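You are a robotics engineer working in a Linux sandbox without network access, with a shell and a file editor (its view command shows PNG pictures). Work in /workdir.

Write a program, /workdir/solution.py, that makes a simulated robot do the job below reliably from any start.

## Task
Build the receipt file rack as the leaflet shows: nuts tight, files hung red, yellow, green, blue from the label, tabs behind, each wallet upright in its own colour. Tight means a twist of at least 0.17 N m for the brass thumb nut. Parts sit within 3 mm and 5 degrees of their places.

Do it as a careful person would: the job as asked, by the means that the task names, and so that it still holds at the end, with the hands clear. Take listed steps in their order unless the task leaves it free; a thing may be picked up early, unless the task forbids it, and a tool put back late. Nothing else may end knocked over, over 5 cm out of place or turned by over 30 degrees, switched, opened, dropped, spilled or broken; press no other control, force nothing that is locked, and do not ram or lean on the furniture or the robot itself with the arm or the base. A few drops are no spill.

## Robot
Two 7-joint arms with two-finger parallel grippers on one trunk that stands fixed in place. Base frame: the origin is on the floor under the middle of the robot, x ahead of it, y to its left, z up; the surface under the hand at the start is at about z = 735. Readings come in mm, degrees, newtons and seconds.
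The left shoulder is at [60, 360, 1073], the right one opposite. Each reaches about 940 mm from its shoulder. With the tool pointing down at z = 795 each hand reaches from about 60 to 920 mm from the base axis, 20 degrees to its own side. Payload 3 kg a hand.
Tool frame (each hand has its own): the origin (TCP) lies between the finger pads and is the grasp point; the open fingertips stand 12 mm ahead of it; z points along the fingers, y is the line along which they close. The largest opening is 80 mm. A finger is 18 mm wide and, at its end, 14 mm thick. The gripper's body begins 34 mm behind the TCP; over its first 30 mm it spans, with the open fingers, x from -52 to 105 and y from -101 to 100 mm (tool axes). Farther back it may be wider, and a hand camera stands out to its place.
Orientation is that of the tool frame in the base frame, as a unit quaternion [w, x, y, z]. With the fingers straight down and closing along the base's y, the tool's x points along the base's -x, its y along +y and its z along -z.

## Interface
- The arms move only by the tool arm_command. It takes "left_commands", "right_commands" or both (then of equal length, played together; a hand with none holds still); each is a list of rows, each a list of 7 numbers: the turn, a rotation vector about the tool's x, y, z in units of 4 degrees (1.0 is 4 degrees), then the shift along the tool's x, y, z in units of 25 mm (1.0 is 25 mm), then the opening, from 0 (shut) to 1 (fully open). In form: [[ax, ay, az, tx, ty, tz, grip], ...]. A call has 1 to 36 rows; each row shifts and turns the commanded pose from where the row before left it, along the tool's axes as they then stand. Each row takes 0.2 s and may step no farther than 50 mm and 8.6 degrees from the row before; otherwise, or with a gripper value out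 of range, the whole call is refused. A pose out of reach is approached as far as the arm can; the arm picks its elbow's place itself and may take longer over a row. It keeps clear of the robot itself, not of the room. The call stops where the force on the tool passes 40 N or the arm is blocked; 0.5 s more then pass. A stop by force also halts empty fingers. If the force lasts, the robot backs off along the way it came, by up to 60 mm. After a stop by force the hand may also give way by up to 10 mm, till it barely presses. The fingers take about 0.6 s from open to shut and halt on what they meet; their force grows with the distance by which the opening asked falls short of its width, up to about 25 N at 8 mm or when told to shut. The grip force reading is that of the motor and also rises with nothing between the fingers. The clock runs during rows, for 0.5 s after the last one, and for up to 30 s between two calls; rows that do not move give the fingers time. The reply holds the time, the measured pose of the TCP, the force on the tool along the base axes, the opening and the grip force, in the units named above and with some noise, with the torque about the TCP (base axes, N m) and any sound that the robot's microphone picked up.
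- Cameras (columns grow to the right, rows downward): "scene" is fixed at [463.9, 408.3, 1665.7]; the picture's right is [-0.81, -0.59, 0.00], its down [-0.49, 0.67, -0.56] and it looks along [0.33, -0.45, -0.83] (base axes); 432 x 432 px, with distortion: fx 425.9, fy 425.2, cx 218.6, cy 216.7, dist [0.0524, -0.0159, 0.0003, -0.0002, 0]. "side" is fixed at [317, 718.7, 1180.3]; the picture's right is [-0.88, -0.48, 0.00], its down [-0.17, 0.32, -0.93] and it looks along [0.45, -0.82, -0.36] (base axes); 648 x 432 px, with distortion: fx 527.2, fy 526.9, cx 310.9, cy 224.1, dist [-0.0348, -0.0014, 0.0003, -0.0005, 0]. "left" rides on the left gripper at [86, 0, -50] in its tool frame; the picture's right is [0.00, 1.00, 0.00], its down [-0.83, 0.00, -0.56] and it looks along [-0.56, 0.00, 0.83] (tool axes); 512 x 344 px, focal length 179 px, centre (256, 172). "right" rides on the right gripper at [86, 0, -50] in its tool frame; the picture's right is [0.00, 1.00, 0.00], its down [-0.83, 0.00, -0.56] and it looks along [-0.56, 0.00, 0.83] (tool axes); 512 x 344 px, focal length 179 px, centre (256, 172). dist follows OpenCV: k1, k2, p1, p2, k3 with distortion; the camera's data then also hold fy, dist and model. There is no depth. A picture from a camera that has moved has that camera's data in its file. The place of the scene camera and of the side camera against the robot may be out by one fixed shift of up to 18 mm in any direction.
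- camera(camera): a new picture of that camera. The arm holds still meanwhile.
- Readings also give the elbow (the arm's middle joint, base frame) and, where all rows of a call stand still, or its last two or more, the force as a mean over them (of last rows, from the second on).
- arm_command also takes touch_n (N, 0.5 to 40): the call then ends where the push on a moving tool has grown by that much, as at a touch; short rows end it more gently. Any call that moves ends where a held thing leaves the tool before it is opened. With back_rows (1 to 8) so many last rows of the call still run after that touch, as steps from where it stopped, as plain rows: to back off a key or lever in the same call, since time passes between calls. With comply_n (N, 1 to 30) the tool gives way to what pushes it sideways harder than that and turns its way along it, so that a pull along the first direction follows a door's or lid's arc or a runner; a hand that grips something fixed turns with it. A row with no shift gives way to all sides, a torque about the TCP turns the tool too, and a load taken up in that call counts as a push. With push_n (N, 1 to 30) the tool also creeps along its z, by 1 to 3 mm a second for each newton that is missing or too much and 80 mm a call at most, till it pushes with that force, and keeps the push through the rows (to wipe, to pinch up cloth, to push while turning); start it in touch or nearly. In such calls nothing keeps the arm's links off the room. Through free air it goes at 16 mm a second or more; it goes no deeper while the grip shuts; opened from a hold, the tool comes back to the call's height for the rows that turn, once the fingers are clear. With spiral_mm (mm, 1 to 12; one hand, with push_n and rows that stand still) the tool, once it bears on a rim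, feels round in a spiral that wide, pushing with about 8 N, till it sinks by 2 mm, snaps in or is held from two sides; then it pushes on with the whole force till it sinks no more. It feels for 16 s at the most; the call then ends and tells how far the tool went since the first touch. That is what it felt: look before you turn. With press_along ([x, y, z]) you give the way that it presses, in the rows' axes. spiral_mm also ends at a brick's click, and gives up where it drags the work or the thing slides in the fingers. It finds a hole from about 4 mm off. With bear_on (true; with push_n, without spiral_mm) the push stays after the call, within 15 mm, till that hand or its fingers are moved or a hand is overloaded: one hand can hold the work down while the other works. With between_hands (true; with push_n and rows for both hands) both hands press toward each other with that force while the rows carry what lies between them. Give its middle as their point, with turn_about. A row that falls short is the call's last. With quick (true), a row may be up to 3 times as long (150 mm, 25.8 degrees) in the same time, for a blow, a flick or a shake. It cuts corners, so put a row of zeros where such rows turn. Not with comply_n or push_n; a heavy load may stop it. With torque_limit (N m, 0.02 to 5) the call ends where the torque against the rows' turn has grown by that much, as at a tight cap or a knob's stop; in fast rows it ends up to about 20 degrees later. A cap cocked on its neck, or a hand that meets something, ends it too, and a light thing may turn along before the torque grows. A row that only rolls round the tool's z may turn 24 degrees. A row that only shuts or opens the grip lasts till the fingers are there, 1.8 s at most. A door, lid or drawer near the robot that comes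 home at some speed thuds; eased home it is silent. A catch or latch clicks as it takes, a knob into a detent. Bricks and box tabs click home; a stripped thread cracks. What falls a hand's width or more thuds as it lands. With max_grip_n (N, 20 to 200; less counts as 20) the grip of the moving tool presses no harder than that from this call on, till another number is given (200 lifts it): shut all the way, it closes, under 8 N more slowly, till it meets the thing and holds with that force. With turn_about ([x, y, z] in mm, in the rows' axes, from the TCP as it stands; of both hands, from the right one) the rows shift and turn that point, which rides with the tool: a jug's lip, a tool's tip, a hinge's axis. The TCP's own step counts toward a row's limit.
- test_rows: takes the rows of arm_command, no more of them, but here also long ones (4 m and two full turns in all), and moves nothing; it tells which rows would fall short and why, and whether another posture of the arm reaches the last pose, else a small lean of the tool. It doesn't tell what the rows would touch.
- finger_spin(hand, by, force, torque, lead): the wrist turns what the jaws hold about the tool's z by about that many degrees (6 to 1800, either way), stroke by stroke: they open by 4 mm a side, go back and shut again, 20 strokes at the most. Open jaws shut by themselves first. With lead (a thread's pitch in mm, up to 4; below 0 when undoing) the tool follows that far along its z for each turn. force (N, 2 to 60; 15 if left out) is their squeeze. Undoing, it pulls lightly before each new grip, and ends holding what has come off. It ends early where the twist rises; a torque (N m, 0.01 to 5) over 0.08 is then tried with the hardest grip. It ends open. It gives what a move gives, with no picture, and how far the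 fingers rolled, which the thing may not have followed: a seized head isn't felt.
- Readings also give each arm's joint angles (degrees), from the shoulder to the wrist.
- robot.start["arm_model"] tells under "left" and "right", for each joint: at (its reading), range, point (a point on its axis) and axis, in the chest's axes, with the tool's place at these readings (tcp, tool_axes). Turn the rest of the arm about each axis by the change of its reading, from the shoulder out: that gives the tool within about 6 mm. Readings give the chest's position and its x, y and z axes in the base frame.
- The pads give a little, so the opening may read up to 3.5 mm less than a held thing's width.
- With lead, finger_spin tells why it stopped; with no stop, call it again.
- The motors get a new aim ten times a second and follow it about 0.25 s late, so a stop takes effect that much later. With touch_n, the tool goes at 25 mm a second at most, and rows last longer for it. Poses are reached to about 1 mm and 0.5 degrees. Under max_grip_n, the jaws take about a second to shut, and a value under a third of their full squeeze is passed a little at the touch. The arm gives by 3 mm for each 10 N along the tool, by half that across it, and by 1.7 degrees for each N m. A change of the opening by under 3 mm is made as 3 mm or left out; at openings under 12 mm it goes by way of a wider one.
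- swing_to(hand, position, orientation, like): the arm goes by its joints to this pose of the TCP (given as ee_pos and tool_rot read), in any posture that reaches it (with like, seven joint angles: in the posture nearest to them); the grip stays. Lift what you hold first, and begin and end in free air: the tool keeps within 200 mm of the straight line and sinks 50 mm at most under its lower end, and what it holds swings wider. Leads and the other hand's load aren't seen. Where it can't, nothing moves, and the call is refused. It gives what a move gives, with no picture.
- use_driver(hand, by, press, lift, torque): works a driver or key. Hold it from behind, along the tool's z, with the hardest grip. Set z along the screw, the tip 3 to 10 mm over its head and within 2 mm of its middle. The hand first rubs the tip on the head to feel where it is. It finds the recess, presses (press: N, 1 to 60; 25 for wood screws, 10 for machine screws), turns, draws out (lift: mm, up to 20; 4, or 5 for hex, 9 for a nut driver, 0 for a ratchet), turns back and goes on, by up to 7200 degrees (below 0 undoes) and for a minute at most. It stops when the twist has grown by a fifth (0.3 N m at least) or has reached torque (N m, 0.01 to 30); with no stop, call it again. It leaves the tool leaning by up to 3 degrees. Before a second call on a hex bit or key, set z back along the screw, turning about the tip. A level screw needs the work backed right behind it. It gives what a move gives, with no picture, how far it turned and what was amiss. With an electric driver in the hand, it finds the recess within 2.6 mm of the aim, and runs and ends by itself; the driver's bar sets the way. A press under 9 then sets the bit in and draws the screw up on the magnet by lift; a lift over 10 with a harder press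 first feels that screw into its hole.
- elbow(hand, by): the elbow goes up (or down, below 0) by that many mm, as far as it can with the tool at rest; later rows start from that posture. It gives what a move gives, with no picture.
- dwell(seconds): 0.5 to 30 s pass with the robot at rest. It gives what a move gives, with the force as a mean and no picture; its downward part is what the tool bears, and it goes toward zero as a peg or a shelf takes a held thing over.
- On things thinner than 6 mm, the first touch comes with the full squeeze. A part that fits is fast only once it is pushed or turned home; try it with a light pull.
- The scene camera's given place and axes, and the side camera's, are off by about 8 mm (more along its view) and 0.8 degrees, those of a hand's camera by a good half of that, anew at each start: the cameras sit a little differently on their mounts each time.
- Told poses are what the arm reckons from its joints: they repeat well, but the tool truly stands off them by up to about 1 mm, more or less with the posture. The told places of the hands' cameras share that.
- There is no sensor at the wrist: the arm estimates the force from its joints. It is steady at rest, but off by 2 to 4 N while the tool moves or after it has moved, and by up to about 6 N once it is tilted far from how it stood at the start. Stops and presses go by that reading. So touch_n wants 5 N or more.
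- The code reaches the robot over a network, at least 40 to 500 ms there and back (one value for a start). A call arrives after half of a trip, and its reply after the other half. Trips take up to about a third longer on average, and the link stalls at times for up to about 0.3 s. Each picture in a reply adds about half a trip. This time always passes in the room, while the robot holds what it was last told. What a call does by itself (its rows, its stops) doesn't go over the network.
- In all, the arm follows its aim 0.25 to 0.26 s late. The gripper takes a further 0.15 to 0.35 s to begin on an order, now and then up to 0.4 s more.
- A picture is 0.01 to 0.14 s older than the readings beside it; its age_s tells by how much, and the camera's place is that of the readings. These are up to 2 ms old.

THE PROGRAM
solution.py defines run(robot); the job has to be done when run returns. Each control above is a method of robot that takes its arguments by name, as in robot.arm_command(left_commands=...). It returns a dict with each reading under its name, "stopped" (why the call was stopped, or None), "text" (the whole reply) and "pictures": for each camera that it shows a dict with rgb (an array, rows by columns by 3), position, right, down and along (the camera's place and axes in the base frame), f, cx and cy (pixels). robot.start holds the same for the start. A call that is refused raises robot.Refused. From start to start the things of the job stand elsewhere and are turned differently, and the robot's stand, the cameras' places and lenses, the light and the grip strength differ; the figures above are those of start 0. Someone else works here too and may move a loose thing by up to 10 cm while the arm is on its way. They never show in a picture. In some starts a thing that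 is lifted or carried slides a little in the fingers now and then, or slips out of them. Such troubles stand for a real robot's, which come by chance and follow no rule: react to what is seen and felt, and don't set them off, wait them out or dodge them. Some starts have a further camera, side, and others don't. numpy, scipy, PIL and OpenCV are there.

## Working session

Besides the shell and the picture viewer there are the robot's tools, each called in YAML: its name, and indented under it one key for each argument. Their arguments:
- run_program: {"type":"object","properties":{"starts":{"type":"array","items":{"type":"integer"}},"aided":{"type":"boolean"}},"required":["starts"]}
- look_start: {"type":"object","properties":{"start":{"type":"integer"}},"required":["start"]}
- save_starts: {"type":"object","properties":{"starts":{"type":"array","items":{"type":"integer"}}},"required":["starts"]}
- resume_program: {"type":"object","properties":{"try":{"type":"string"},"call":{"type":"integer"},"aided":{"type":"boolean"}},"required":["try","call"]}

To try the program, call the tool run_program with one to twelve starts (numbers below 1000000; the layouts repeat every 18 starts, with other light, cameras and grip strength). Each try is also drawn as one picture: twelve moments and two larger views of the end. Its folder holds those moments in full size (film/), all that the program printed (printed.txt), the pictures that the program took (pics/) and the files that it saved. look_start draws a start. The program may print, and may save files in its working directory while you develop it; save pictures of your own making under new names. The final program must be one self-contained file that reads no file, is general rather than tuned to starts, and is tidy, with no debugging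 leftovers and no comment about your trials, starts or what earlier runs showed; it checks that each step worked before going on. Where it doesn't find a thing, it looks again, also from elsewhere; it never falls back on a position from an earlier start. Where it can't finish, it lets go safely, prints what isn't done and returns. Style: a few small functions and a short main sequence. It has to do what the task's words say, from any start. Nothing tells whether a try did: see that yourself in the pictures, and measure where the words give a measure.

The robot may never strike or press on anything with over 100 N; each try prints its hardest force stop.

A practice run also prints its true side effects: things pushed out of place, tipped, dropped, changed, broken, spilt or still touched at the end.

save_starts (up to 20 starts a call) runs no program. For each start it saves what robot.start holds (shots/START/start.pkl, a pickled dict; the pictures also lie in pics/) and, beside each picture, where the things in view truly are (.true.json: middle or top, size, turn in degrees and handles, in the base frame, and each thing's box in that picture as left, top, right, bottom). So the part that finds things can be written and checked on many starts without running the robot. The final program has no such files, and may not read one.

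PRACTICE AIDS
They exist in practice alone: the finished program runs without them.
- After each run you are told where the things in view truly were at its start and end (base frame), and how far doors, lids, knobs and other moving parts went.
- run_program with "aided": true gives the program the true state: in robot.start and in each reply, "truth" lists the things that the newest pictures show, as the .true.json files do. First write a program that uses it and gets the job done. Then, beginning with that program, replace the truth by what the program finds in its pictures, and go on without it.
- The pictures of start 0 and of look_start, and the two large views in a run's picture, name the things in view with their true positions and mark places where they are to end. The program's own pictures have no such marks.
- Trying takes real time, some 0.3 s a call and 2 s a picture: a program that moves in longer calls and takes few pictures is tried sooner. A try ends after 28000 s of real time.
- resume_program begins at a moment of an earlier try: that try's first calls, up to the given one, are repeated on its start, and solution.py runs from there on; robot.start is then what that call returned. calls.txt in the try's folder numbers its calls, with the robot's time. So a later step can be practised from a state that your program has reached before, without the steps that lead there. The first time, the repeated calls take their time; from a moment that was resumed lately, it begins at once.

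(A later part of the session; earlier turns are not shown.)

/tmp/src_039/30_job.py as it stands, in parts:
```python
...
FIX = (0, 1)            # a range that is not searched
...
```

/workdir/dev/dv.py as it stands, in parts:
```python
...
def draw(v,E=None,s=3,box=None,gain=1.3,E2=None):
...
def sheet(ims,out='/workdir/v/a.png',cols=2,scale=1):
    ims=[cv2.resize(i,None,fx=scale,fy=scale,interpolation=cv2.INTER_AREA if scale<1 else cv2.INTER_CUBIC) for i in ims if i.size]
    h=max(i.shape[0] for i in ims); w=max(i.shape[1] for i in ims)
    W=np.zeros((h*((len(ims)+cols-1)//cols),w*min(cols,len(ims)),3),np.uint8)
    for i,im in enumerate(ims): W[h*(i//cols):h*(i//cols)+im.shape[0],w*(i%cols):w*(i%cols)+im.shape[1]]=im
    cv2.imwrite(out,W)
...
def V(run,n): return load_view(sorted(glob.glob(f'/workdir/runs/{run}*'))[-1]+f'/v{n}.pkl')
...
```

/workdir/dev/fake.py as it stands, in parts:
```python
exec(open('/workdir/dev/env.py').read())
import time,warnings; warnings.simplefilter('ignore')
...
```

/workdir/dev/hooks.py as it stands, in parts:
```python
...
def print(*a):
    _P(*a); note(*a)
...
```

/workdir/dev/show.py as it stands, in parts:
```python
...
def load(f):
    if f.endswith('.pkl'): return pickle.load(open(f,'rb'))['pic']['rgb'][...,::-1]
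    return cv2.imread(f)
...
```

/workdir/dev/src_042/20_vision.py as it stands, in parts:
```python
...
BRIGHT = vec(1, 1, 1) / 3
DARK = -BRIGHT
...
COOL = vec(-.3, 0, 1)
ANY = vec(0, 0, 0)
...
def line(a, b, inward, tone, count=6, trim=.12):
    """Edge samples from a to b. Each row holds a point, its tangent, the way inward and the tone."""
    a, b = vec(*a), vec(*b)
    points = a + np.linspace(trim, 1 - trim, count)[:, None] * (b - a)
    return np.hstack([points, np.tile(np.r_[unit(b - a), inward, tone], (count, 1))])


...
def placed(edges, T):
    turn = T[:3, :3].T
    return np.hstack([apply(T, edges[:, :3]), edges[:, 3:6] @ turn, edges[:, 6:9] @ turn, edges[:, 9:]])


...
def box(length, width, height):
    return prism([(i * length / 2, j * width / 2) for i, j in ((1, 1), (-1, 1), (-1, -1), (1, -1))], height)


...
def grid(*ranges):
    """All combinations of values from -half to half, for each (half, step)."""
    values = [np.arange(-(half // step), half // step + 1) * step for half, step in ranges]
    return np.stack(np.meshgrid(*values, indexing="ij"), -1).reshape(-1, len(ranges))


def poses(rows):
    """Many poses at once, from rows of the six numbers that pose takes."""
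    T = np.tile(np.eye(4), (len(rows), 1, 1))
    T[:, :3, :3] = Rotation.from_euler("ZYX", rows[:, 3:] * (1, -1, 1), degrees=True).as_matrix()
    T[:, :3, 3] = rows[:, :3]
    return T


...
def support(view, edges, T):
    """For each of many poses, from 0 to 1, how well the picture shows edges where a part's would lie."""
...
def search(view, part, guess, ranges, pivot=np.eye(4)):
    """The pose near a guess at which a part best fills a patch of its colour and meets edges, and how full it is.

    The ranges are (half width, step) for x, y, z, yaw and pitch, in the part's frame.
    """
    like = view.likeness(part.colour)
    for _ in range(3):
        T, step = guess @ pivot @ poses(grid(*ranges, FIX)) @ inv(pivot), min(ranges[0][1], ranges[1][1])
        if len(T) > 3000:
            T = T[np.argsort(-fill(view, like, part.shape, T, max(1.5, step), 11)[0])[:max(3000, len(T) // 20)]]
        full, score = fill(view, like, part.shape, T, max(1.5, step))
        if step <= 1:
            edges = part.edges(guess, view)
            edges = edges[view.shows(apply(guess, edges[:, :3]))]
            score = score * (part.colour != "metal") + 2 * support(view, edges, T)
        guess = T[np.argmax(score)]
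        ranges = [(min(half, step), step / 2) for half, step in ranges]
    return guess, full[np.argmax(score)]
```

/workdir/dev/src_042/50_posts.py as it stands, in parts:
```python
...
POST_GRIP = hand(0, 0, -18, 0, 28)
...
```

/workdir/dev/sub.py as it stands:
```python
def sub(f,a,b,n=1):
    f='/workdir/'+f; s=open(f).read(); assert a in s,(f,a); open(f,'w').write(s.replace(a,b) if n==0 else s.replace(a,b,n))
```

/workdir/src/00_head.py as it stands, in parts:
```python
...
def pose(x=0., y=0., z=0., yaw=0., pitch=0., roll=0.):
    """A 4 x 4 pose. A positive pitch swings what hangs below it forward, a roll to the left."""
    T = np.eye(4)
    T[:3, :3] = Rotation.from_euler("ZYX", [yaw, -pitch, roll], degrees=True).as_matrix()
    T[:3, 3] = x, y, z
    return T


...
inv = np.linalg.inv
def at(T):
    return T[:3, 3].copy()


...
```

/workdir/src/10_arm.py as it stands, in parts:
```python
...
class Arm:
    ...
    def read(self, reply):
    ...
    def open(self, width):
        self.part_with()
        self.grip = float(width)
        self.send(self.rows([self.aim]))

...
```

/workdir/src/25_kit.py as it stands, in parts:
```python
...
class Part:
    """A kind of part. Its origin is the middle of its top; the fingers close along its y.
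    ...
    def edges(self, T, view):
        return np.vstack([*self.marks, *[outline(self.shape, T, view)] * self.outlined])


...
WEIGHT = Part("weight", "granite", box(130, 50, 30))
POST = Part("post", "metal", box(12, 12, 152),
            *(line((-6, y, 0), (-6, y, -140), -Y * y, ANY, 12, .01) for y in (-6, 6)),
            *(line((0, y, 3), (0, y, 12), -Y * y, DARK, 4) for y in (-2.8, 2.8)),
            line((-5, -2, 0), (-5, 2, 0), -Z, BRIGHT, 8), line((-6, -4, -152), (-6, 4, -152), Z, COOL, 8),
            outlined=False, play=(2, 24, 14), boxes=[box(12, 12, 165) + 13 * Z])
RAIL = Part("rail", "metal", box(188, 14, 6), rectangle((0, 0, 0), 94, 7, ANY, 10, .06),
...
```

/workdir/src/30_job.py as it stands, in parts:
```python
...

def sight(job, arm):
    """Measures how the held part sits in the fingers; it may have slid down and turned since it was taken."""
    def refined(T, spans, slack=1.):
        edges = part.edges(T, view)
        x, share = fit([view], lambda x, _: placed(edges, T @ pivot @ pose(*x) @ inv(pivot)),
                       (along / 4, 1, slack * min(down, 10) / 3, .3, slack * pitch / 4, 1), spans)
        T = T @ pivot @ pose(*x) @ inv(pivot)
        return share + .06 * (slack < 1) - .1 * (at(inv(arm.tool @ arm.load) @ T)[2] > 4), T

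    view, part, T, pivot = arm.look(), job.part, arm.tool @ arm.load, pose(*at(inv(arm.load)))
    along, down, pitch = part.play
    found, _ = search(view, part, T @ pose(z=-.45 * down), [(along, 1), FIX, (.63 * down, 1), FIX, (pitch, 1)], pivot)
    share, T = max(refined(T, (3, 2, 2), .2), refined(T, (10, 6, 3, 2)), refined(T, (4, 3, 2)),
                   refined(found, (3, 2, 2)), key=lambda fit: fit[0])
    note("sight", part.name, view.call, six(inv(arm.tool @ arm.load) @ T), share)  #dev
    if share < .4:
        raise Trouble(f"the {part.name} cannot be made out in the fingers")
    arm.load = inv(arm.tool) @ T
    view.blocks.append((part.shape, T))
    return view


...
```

View /workdir/v/a.png

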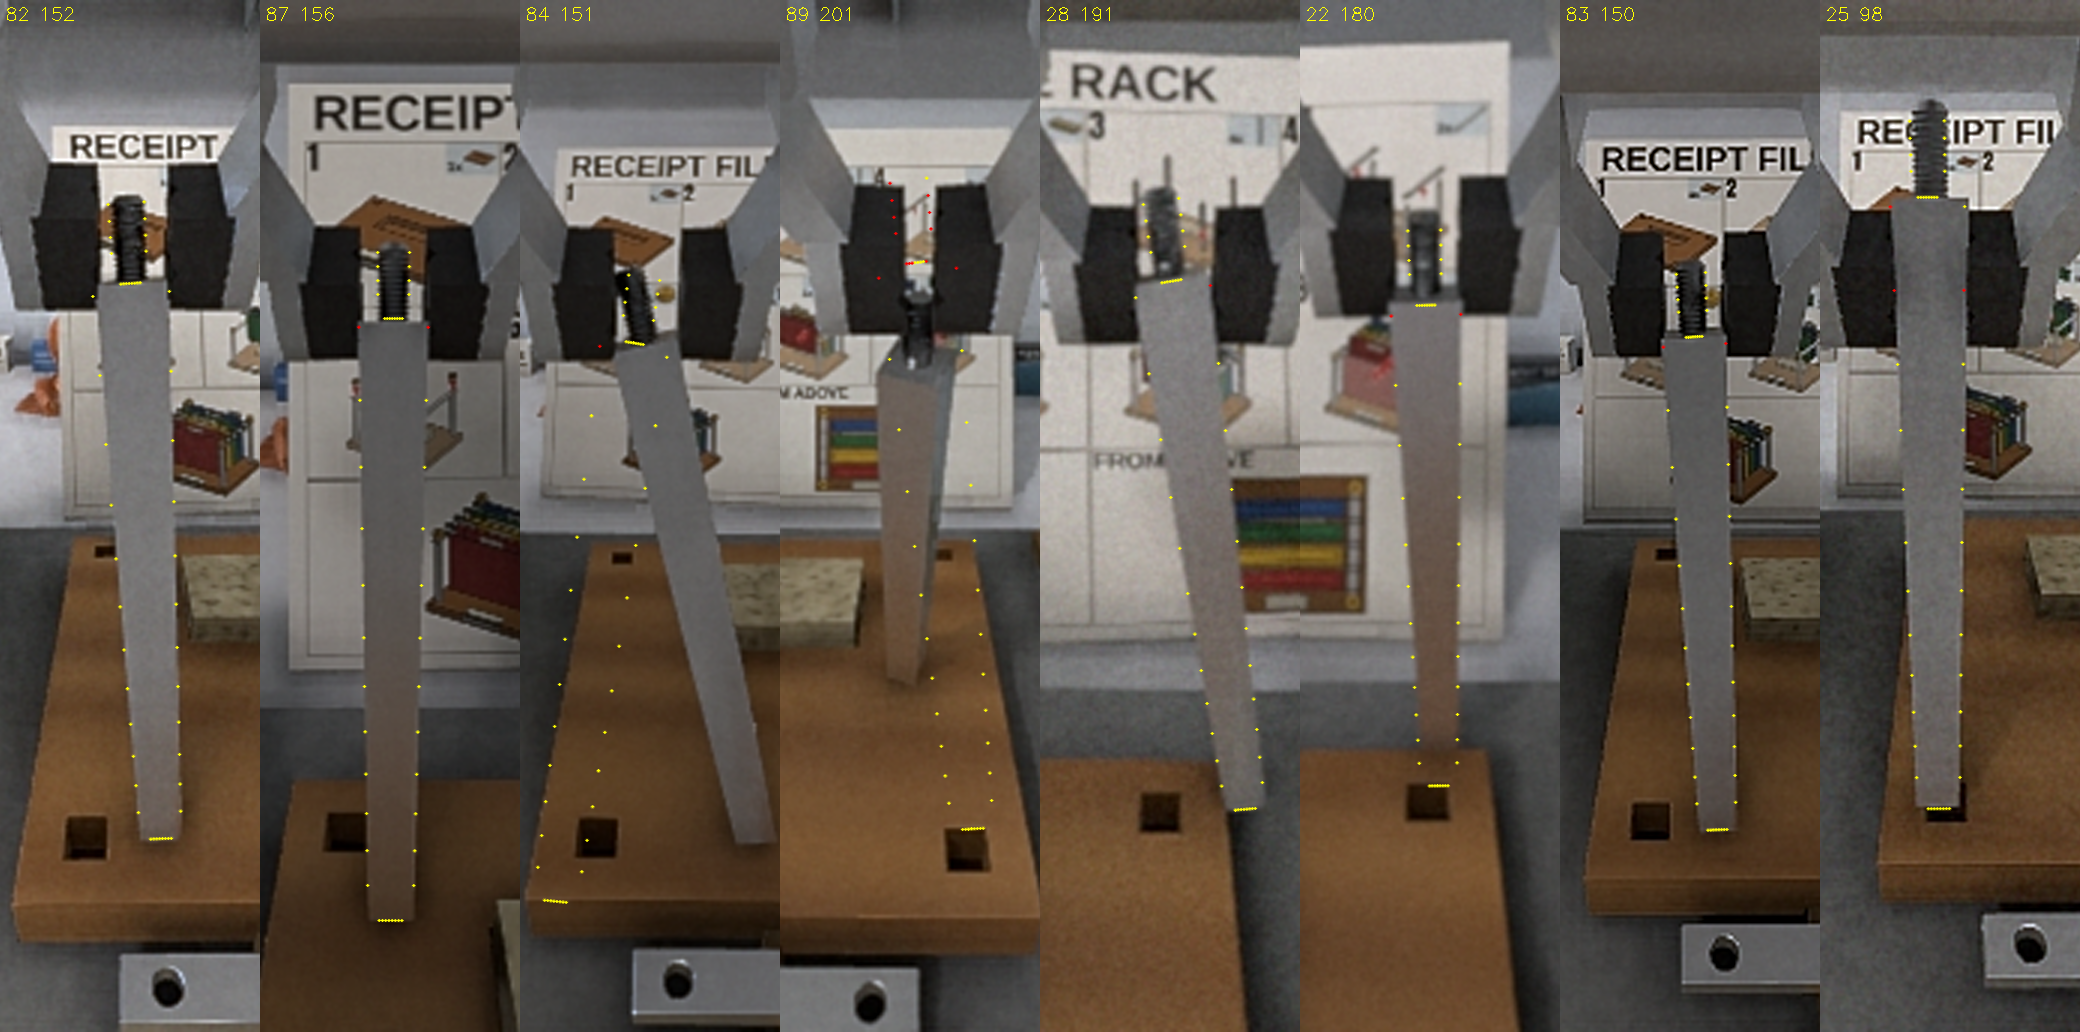

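```bash
cd /workdir && cp -r src /tmp/src_bak_0700 && python3 - <<'E'
exec(open('/workdir/dev/sub.py').read())
sub('src/20_vision.py',"        if len(T) > 3000:\n","        if len(T) > 3000 and step > 1:\n")
sub('src/25_kit.py',"play=(2, 24, 14)","play=(3, 32, 14)")
E
cat > /tmp/a.py <<'E'
exec(open('/workdir/dev/env.py').read())
from types import SimpleNamespace as NS
import time
cases=pickle.load(open('/tmp/posts.pkl','rb'))
out=[]
def note(*a): out.append(a)
def run(c):
    v=V(c[0],c[1])
    arm=NS(look=lambda:v,tool=v.tool,load=inv(POST_GRIP))
    try: sight(NS(part=POST),arm)
    except Trouble: pass
    return out[-1][3],out[-1][4],v
ims=[]; t=time.time()
for c in cases:
    b,sb,v=run(c); z0=-6.5 if int(c[0][:3])<49 else 0
    if abs(b[2]-z0)>2.5 or abs(b[4])>3 or sb<.65 or v.opening<10:
        print(c[0],c[1],b,round(sb,2),v.opening)
        T=v.tool@inv(POST_GRIP)@pose(*b); im=draw(v,placed(POST.edges(T,v),T),1.5)[:,300:470].copy(); cv2.putText(im,f'{c[0][-2:]} {c[1]}',(5,20),0,.6,(0,255,255),1); ims.append(im)
print((time.time()-t)/len(cases))
sheet(ims,cols=11)
E
python3 /tmp/a.py
```

```text
037_start20 165 [-0.13 -1.05  0.02 -0.   -0.84  0.23] 0.89 11.8
037_start20 204 [ 0.12 -0.79 -2.55  0.    0.06  0.19] 0.89 11.8
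037_start22 180 [-0.23 -1.04 -1.16  0.01  0.96 -0.57] 0.59 10.9
037_start23 151 [ 0.31  1.15 -0.67 -0.01 -1.27 -0.14] 0.85 11.9
037_start28 191 [ 0.13  0.43  0.25  0.01  0.6  -0.61] 0.46 13.0
037_start30 119 [-0.05 -0.65 -0.38 -0.   -0.74  0.18] 0.91 11.7
040_start4 202 [  4.11   0.45 -12.9    0.    -1.39  -0.4 ] 0.91 11.8
040_start4 280 [  4.7    0.42 -10.36   0.01  -0.62   0.14] 0.98 11.8
040_start5 211 [ 4.22 -1.51 -6.86 -0.   -3.46  0.44] 0.93 11.6
041_start0 133 [  3.35   0.31 -24.64  -0.    -4.32  -0.25] 0.96 11.4
041_start0 198 [  4.39   0.2  -12.57   0.01  -0.61   0.45] 0.95 11.6
041_start17 736 [ -3.5    0.8  -15.4   -0.03   3.23  -0.03] 0.8 11.5
041_start17 758 [  5.83   0.74 -24.21   0.01  -4.62  -0.25] 0.8 11.3
041_start3 551 [  3.29   0.06 -13.34   0.     0.31   0.04] 0.98 11.3
041_start4 177 [  0.72   0.07 -13.39  -0.02   0.76   0.44] 0.91 11.6
041_start8 169 [ -0.32   0.11 -24.22   0.02  -0.42  -1.07] 0.92 11.1
042_start46 171 [ 3.95  0.73 -5.34 -0.   -3.4  -0.48] 0.93 11.6
042_start47 166 [ 5.4   0.08 -6.49  0.   -3.43  0.14] 0.93 11.5
042_start51 133 [ 4.84 -0.53 -5.24  0.01 -3.14 -0.06] 0.95 11.7
042_start53 161 [ 5.57  1.02 -6.47  0.01 -3.71 -0.33] 0.93 11.6
042_start54 151 [ 0.56 -0.46  0.46  0.   -2.08 -0.08] 0.8 11.8
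042_start54 192 [ 2.68  0.03 -6.26  0.   -3.39 -0.27] 0.89 11.7
042_start56 180 [ 0.34  1.88 -2.79 -0.01 -1.59 -0.29] 0.64 11.9
049_start63 133 [ 3.2  -0.6  -9.32 -0.   -0.98  0.17] 0.95 11.5
049_start63 174 [ 3.94 -0.39  2.73  0.01 -1.6   0.19] 0.95 11.5
049_start70 211 [ 1.65 -0.03  3.02  0.02 -0.53  0.09] 0.96 11.7
054_start81 137 [  0.78  -0.28 -17.58  -0.02   0.55  -0.  ] 0.98 11.5
054_start81 275 [-1.98  0.38 -6.11 -0.01  1.63 -0.39] 0.87 11.8
054_start81 296 [ -1.09  -0.19 -17.48  -0.02   0.08   0.07] 0.89 11.5
054_start82 152 [  3.54   0.06 -26.72   0.01  -7.02  -0.7 ] 0.57 11.4
054_start82 248 [ -0.13  -0.73 -16.6   -0.02   0.85   0.59] 1.0 11.7
054_start83 309 [ -2.44  -0.52 -23.13  -0.     0.52   0.14] 0.96 11.2
054_start83 340 [  0.11  -0.23 -18.18   0.01   0.05   0.12] 1.0 11.4
054_start84 151 [  3.26  -1.1   -2.62  -0.01 -10.67   1.02] 0.48 11.7
054_start84 249 [ 1.39  0.52 -4.32 -0.    0.4  -0.  ] 0.96 11.7
054_start84 292 [  3.57   0.42 -25.94   0.    -0.65   0.45] 0.98 11.4
054_start84 345 [-0.04  0.24 -5.33 -0.    0.46 -0.16] 1.0 11.7
054_start84 365 [ 2.92  0.35  2.69 -0.   -1.7   0.17] 0.93 11.7
054_start87 156 [  2.38   0.06 -24.4   -0.    -7.47  -0.13] 0.93 11.5
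054_start89 201 [  7.15   0.06   0.41   0.01 -13.18  -0.25] 0.52 4.4
054_start89 309 [ 1.22 -0.14 -3.1   0.01  0.35  0.15] 0.93 11.6
054_start89 329 [-0.16 -0.37  2.58  0.01  0.5   0.15] 0.88 11.6
0.20956191626088372
```

View /workdir/v/a.png

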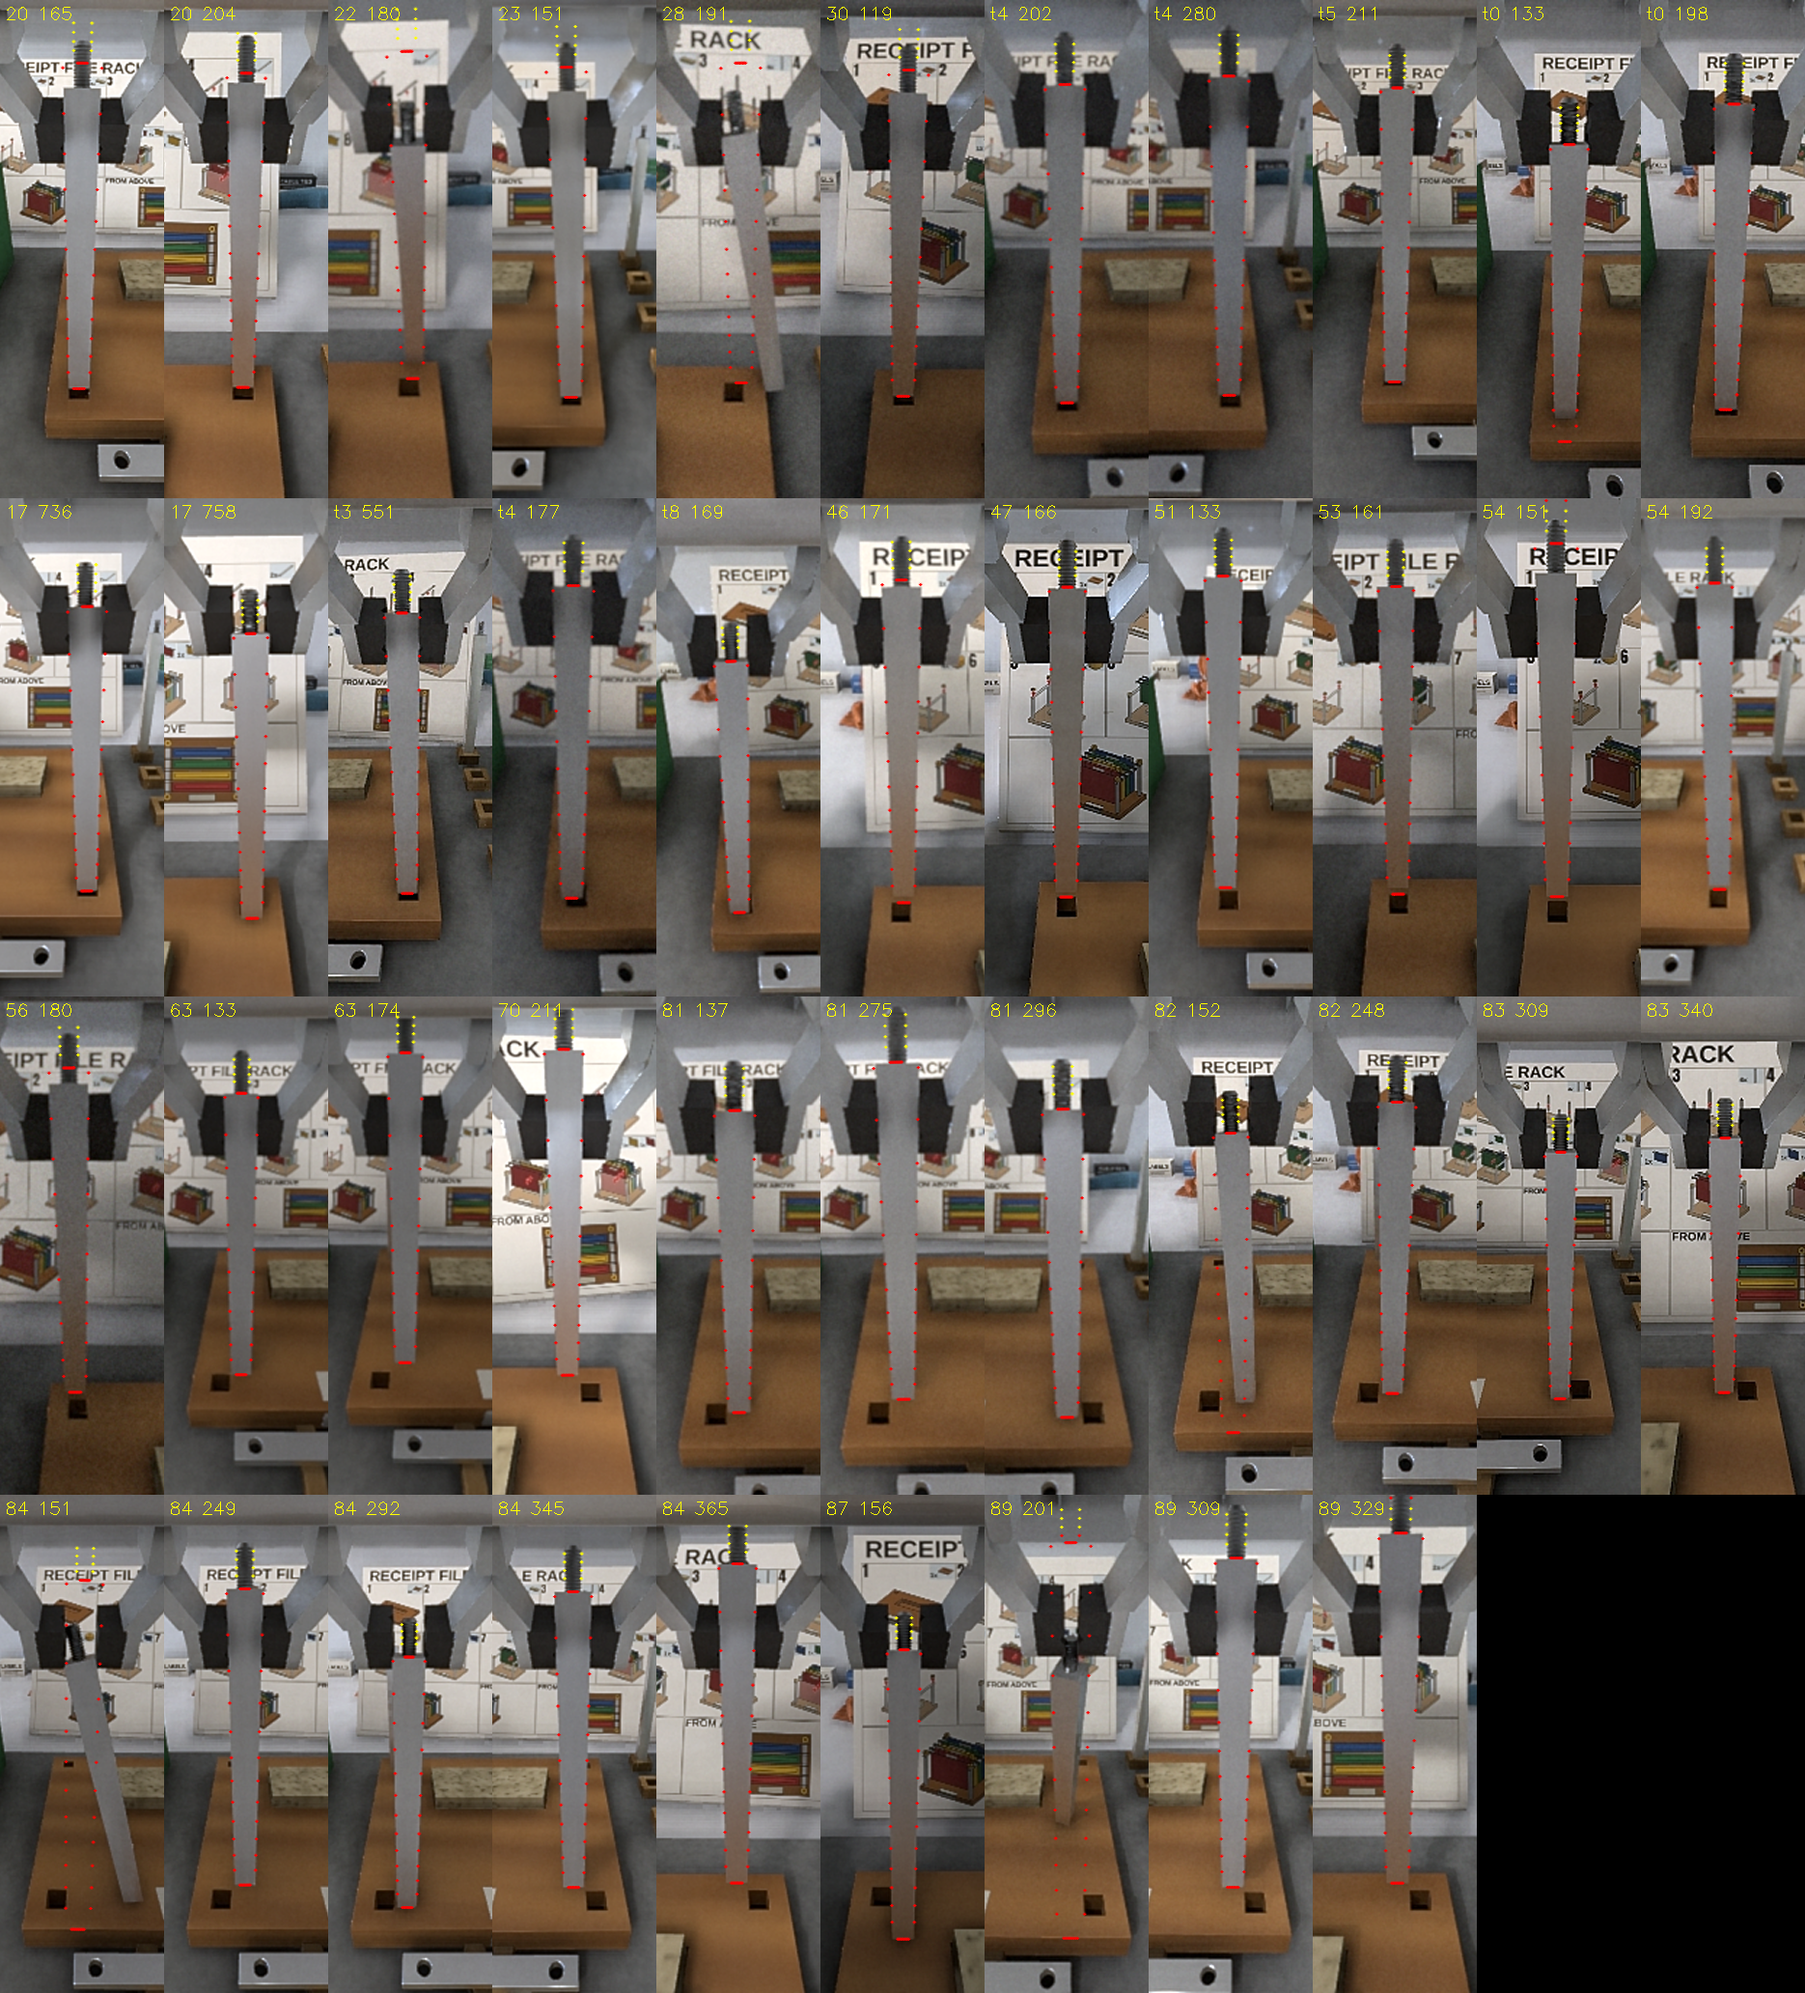

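```bash
cd /workdir && python3 - <<'E'
exec(open('/workdir/dev/sub.py').read())
sub('src/20_vision.py',"        if len(T) > 3000 and step > 1:\n","        if len(T) > 3000:\n")
sub('src/25_kit.py',"play=(3, 32, 14)","play=(.9, 32, 14)")
sub('src/30_job.py','''        return share + .06 * (slack < 1) - .1 * (at(inv(arm.tool @ arm.load) @ T)[2] > 4), T
''','''        share += support(view, edges, T[None])[0] * (part is POST)
        return share + .06 * (slack < 1) - .1 * (at(inv(arm.tool @ arm.load) @ T)[2] > 4), T
''')
sub('src/30_job.py',"FIX, (pitch, 1)], pivot)","FIX, (pitch, .5 if part is POST else 1)], pivot)")
E
sed -i 's/sb<.65/sb<1.2/; s/abs(b\[4\])>3 /abs(b[4])>2 /' /tmp/a.py; python3 /tmp/a.py
```

```text
037_start22 180 [-0.31 -1.05 -1.17  0.01  0.99 -0.57] 1.02 10.9
037_start28 191 [-3.33  0.15  4.33  0.01 13.81 -0.42] 0.77 13.0
040_start4 202 [  1.04   0.58 -13.05  -0.    -0.16  -0.43] 1.65 11.8
040_start4 280 [  0.69   0.49 -10.63   0.02   1.     0.09] 1.51 11.8
040_start5 211 [ 1.77 -1.41 -6.96 -0.01 -2.44  0.38] 1.73 11.6
040_start5 230 [ 0.69 -1.28 -7.02 -0.   -2.18  0.11] 1.6 11.6
041_start0 133 [  2.23   0.36 -24.49  -0.    -3.9   -0.28] 1.66 11.4
041_start0 198 [  0.76   0.15 -12.55   0.     0.79   0.5 ] 1.68 11.6
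041_start17 736 [ -1.25   0.84 -15.44  -0.03   2.39  -0.06] 1.58 11.5
041_start17 758 [ -0.3    0.99 -23.57  -0.    -2.31  -0.28] 1.57 11.3
041_start3 551 [  0.59  -0.06 -13.25  -0.01   1.32   0.08] 1.76 11.3
041_start4 177 [  0.76   0.07 -13.39  -0.01   0.74   0.43] 1.6 11.6
041_start8 169 [ -0.11   0.13 -24.26   0.01  -0.49  -1.07] 1.69 11.1
042_start48 192 [ 1.72  0.14 -5.98  0.   -2.26 -0.02] 1.63 11.7
042_start54 192 [ 1.67 -0.03 -6.24  0.01 -2.15 -0.15] 1.65 11.7
042_start56 180 [ 0.28  1.68  1.71 -0.01 -2.68 -0.15] 1.09 11.9
042_start57 170 [ 0.68 -0.49 -5.48  0.   -2.2  -0.28] 1.65 11.9
042_start58 186 [ 1.94  1.22 -6.51 -0.   -3.02 -0.34] 1.68 11.5
049_start63 133 [ 1.03 -0.65 -9.35 -0.01 -0.13  0.21] 1.61 11.5
049_start70 211 [-0.07 -0.01  2.8   0.01  0.2   0.1 ] 1.64 11.7
054_start81 137 [  0.83  -0.28 -17.58  -0.02   0.53  -0.  ] 1.7 11.5
054_start81 275 [-0.02  0.33 -5.9  -0.01  0.83 -0.33] 1.55 11.8
054_start81 296 [ -1.02  -0.19 -17.48  -0.02   0.06   0.07] 1.63 11.5
054_start82 152 [  3.15   0.06 -26.67   0.01  -6.87  -0.7 ] 1.02 11.4
054_start82 248 [ -0.01  -0.73 -16.61  -0.02   0.8    0.59] 1.77 11.7
054_start83 150 [  3.19  -0.39 -27.64   0.03 -11.76  -2.41] 1.33 11.3
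054_start83 309 [ -1.02  -0.55 -23.37  -0.01   0.03   0.16] 1.73 11.2
054_start83 340 [ -0.32  -0.22 -18.12   0.01   0.2    0.12] 1.75 11.4
054_start84 151 [  3.66  -1.1   -2.6   -0.01 -10.85   1.03] 0.86 11.7
054_start84 249 [ 0.81  0.51 -4.33 -0.    0.63  0.  ] 1.68 11.7
054_start84 292 [  0.62   0.48 -25.4    0.     0.36   0.47] 1.71 11.4
054_start84 345 [-0.15  0.23 -5.33 -0.    0.51 -0.16] 1.75 11.7
054_start87 156 [  3.2    0.06 -24.54  -0.01  -7.79  -0.13] 1.62 11.5
054_start87 204 [ 0.08  0.29  0.72 -0.   -2.65 -0.17] 1.44 11.8
054_start89 201 [  4.44   0.13   0.03  -0.01 -11.9   -0.2 ] 0.85 4.4
054_start89 309 [ 0.82 -0.12 -3.14  0.01  0.52  0.14] 1.66 11.6
054_start89 329 [-0.16 -0.37  2.57  0.01  0.5   0.15] 1.51 11.6
0.09611822921654274
```

View /workdir/v/a.png

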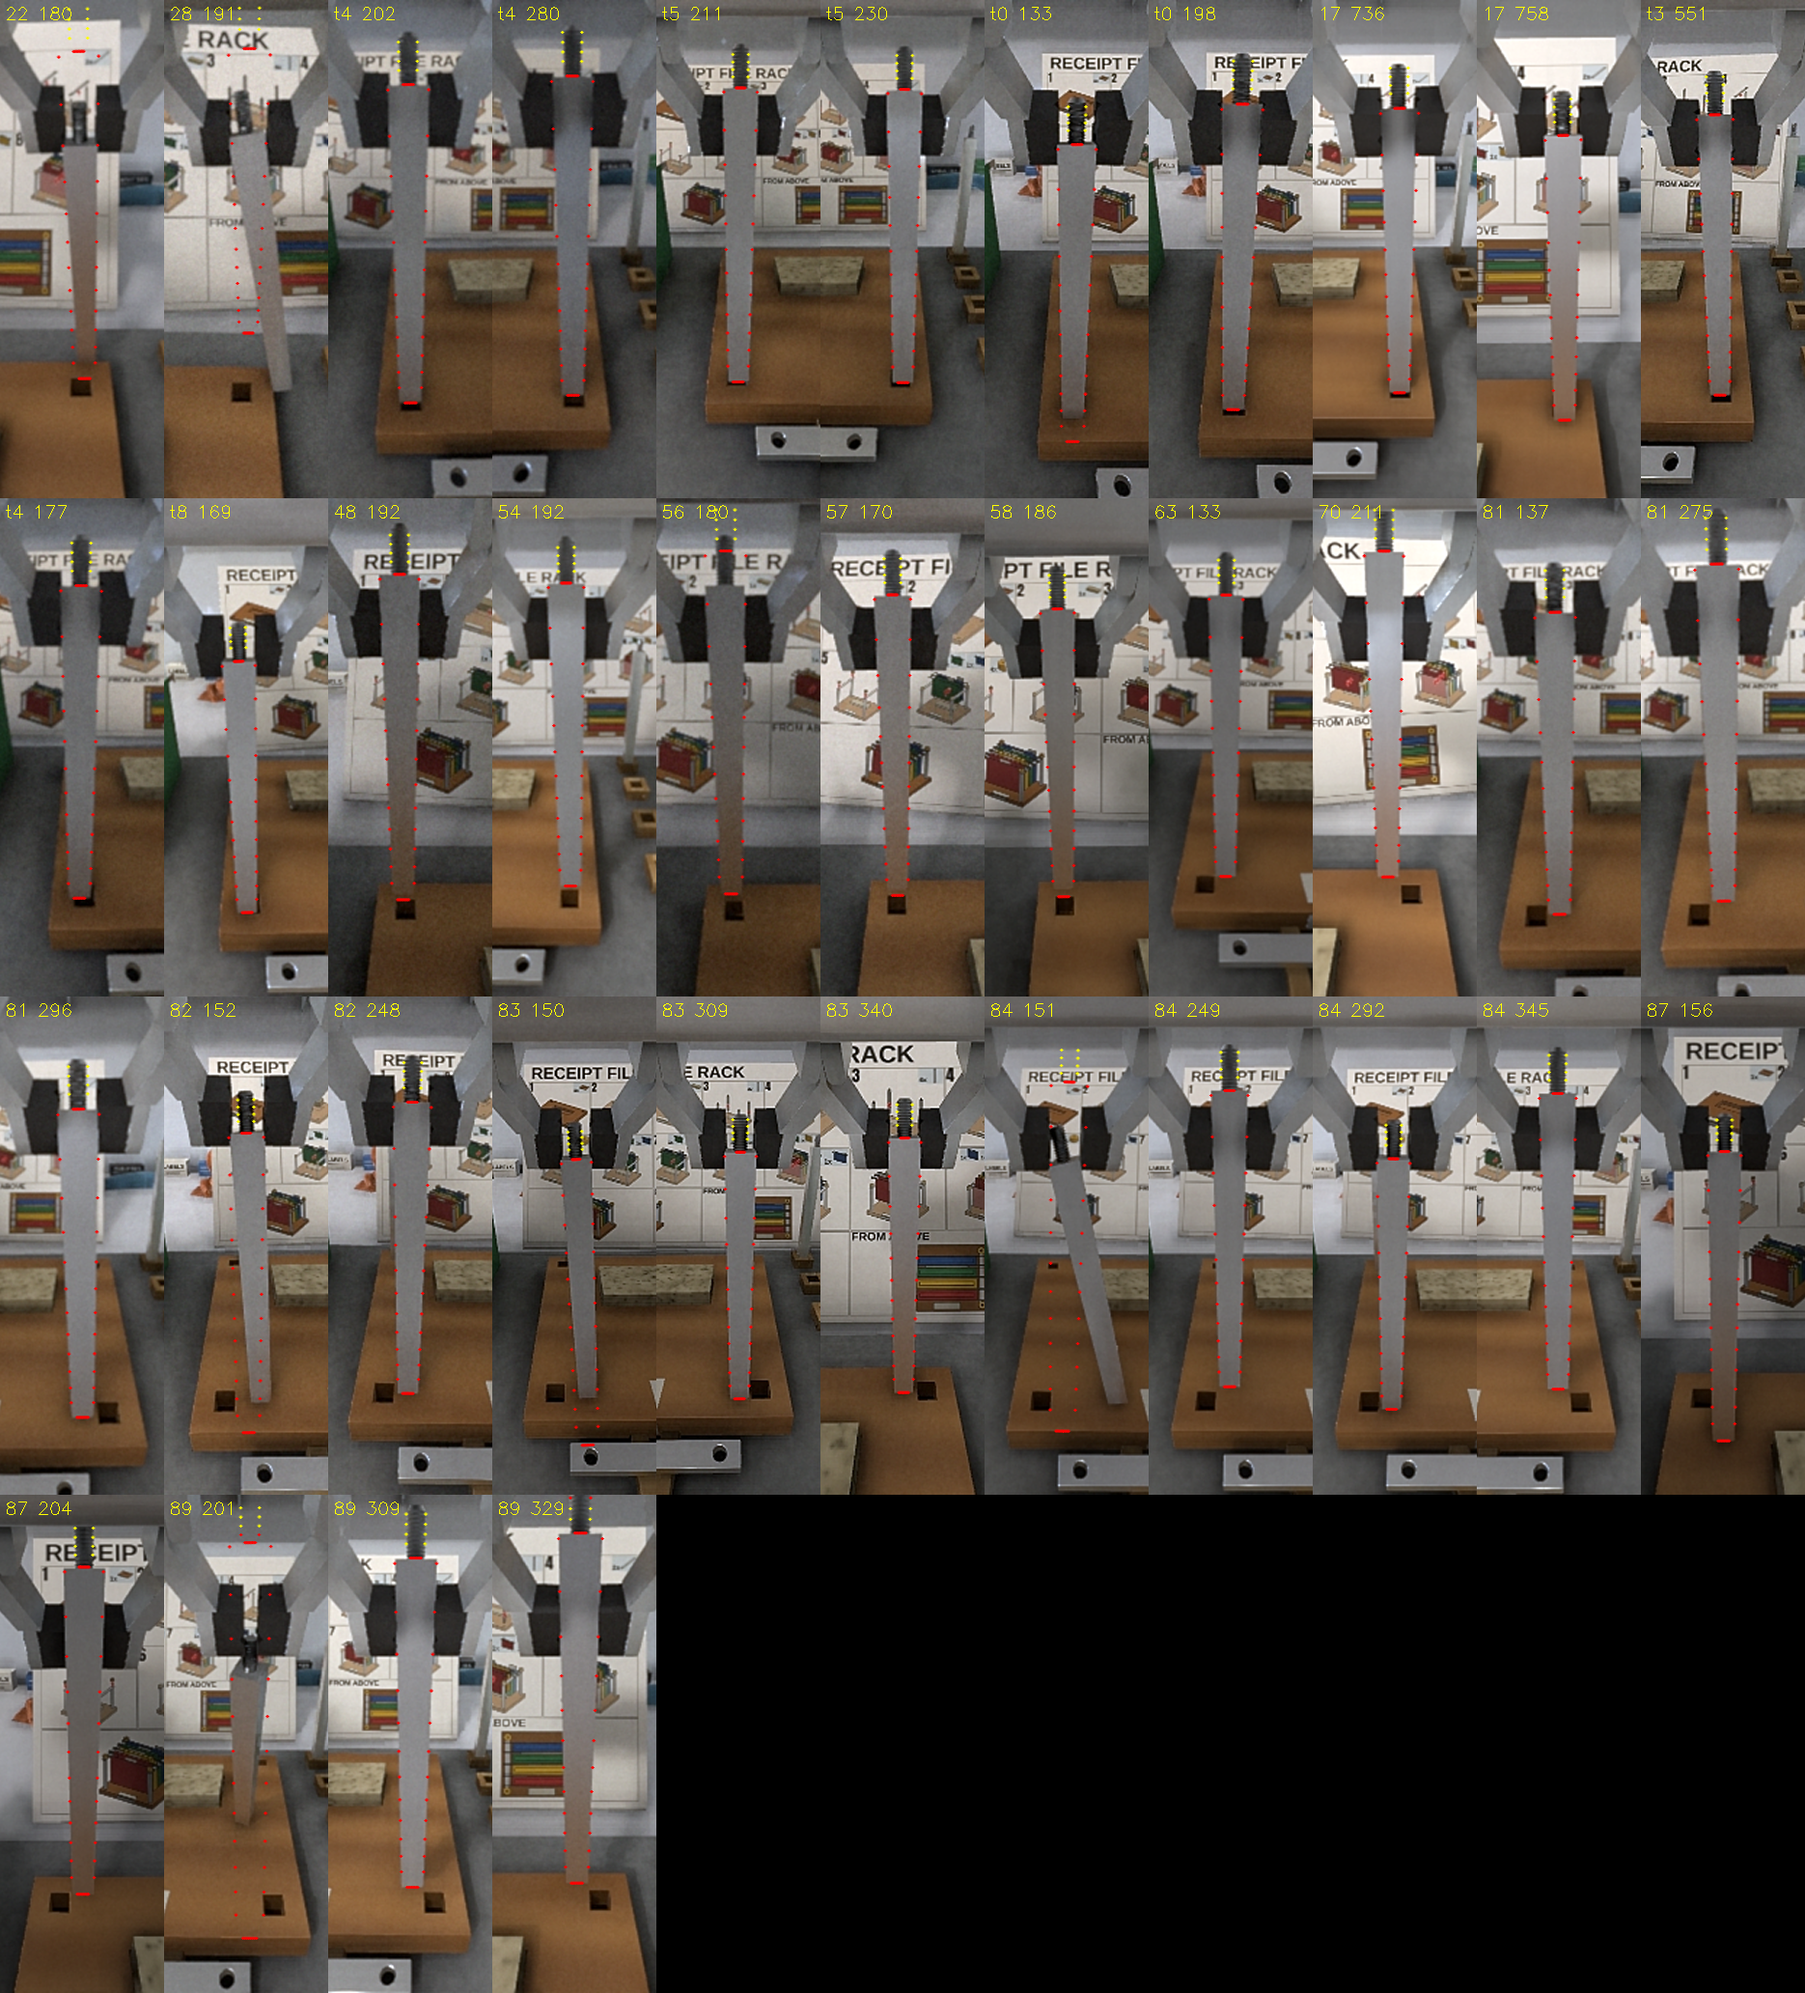

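```bash
cd /workdir && python3 - <<'E'
exec(open('/workdir/dev/sub.py').read())
sub('src/30_job.py','''    found, _ = search(view, part, T @ pose(z=-.45 * down), [(along, 1), FIX, (.63 * down, 1), FIX, (pitch, .5 if part is POST else 1)], pivot)
''','''    found, ranges = T @ pose(z=-.45 * down), [(along, 1), FIX, (.63 * down, 1), FIX, (pitch, 1)]
    found = trace_post(view, found) if part is POST else search(view, part, found, ranges, pivot)[0]
''')
sub('src/30_job.py','''def sight(job, arm):
''','''def trace_post(view, T):
    """Looks for the top of a held post, and from there for the way in which it hangs."""
    for edges, ranges in ((POST_HEAD, [FIX, (2, .5), (21, .5), FIX, FIX, FIX]),
                          (POST.edges(T, view), [FIX, FIX, FIX, FIX, (14, .5), (6, .3)])):
        T = T @ poses(grid(*ranges))
        T = T[np.argmax(support(view, edges, T))]
    return T


def sight(job, arm):
''')
sub('src/25_kit.py','''POST = Part("post", "metal", box(12, 12, 152),
            *(line((-6, y, 0), (-6, y, -140), -Y * y, ANY, 12, .01) for y in (-6, 6)),
            *(line((0, y, 3), (0, y, 12), -Y * y, DARK, 4) for y in (-2.8, 2.8)),
            line((-5, -2, 0), (-5, 2, 0), -Z, BRIGHT, 8), line((-6, -4, -152), (-6, 4, -152), Z, COOL, 8),
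''','''POST_HEAD = np.vstack([*(line((0, y, 3), (0, y, 12), -Y * y, DARK, 4) for y in (-2.8, 2.8)),
                       line((-5, -2, 0), (-5, 2, 0), -Z, BRIGHT, 8)])
POST = Part("post", "metal", box(12, 12, 152),
            *(line((-6, y, 0), (-6, y, -140), -Y * y, ANY, 12, .01) for y in (-6, 6)),
            POST_HEAD, line((-6, -4, -152), (-6, 4, -152), Z, COOL, 8),
''')
E
python3 /tmp/a.py
```

```text
037_start22 180 [ -0.03  -1.21 -27.18   0.     7.85  -1.16] 1.56 10.9
037_start28 191 [  0.03   1.82 -19.48  -0.01   5.76  -0.46] 1.0 13.0
040_start4 202 [ -0.11   0.61 -13.1   -0.01   0.3   -0.44] 1.56 11.8
040_start4 280 [  0.06   0.6  -10.66   0.02   1.25   0.05] 1.48 11.8
041_start0 133 [ -0.07   0.53 -23.77   0.01   1.66  -0.61] 1.68 11.4
041_start0 198 [ -0.01   0.14 -12.55   0.01   1.09   0.51] 1.67 11.6
041_start17 736 [  0.04   1.42 -15.48   0.     1.91  -0.4 ] 1.6 11.5
041_start17 758 [ -0.05   0.97 -23.6    0.    -2.4   -0.27] 1.53 11.3
041_start3 551 [ -0.    -0.1  -13.23  -0.01   1.54   0.11] 1.74 11.3
041_start4 177 [ -0.02   0.08 -13.42  -0.02   1.05   0.43] 1.56 11.6
041_start8 169 [ -0.01   0.12 -24.28   0.01  -0.52  -1.08] 1.71 11.1
042_start46 231 [-0.09 -0.06 -3.99 -0.01 -1.23 -0.06] 1.45 11.6
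042_start56 239 [ 0.01 -0.3  -5.07 -0.   -2.08 -0.06] 1.7 11.9
042_start57 170 [ 0.68 -0.49 -5.48  0.   -2.2  -0.28] 1.65 11.9
042_start58 186 [-0.07  1.21 -6.46 -0.01 -2.23 -0.34] 1.68 11.5
049_start63 133 [ 0.07 -0.69 -9.36 -0.02  0.25  0.24] 1.61 11.5
049_start70 211 [-0.07 -0.01  2.8   0.01  0.2   0.1 ] 1.64 11.7
054_start81 137 [  0.06  -0.28 -17.56  -0.02   0.82  -0.01] 1.7 11.5
054_start81 275 [ 0.06  0.33 -5.9  -0.    0.8  -0.33] 1.55 11.8
054_start81 296 [ -0.07  -0.2  -17.51  -0.02  -0.3    0.06] 1.63 11.5
054_start82 152 [  0.08  -0.15 -25.73  -0.     0.74  -3.56] 1.73 11.4
054_start82 248 [  0.05  -0.74 -16.61  -0.01   0.78   0.6 ] 1.77 11.7
054_start83 150 [  0.05  -0.29 -26.05  -0.01   0.31  -3.1 ] 1.75 11.3
054_start83 309 [ -0.08  -0.57 -23.53  -0.02  -0.29   0.16] 1.71 11.2
054_start83 340 [ -0.04  -0.22 -18.16   0.01   0.1    0.12] 1.76 11.4
054_start84 151 [ -0.06   2.05 -27.56   0.    -3.96  -1.49] 0.78 11.7
054_start84 249 [ 0.03  0.49 -4.36 -0.    0.94  0.02] 1.67 11.7
054_start84 292 [ -0.04   0.49 -25.28   0.01   0.59   0.48] 1.71 11.4
054_start84 345 [-0.15  0.23 -5.33 -0.    0.51 -0.16] 1.75 11.7
054_start87 156 [  0.02  -0.08 -24.02  -0.01  -6.57  -0.03] 1.56 11.5
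054_start87 204 [ 0.01  0.28  0.72 -0.   -2.62 -0.17] 1.44 11.8
054_start89 201 [  0.03   0.5  -19.2   -0.02   2.86  -6.39] 0.76 4.4
054_start89 309 [ 0.04 -0.08 -3.22  0.01  0.84  0.12] 1.66 11.6
054_start89 329 [ 0.02 -0.43  2.6   0.01  0.43  0.18] 1.51 11.6
0.05185823810511622
```

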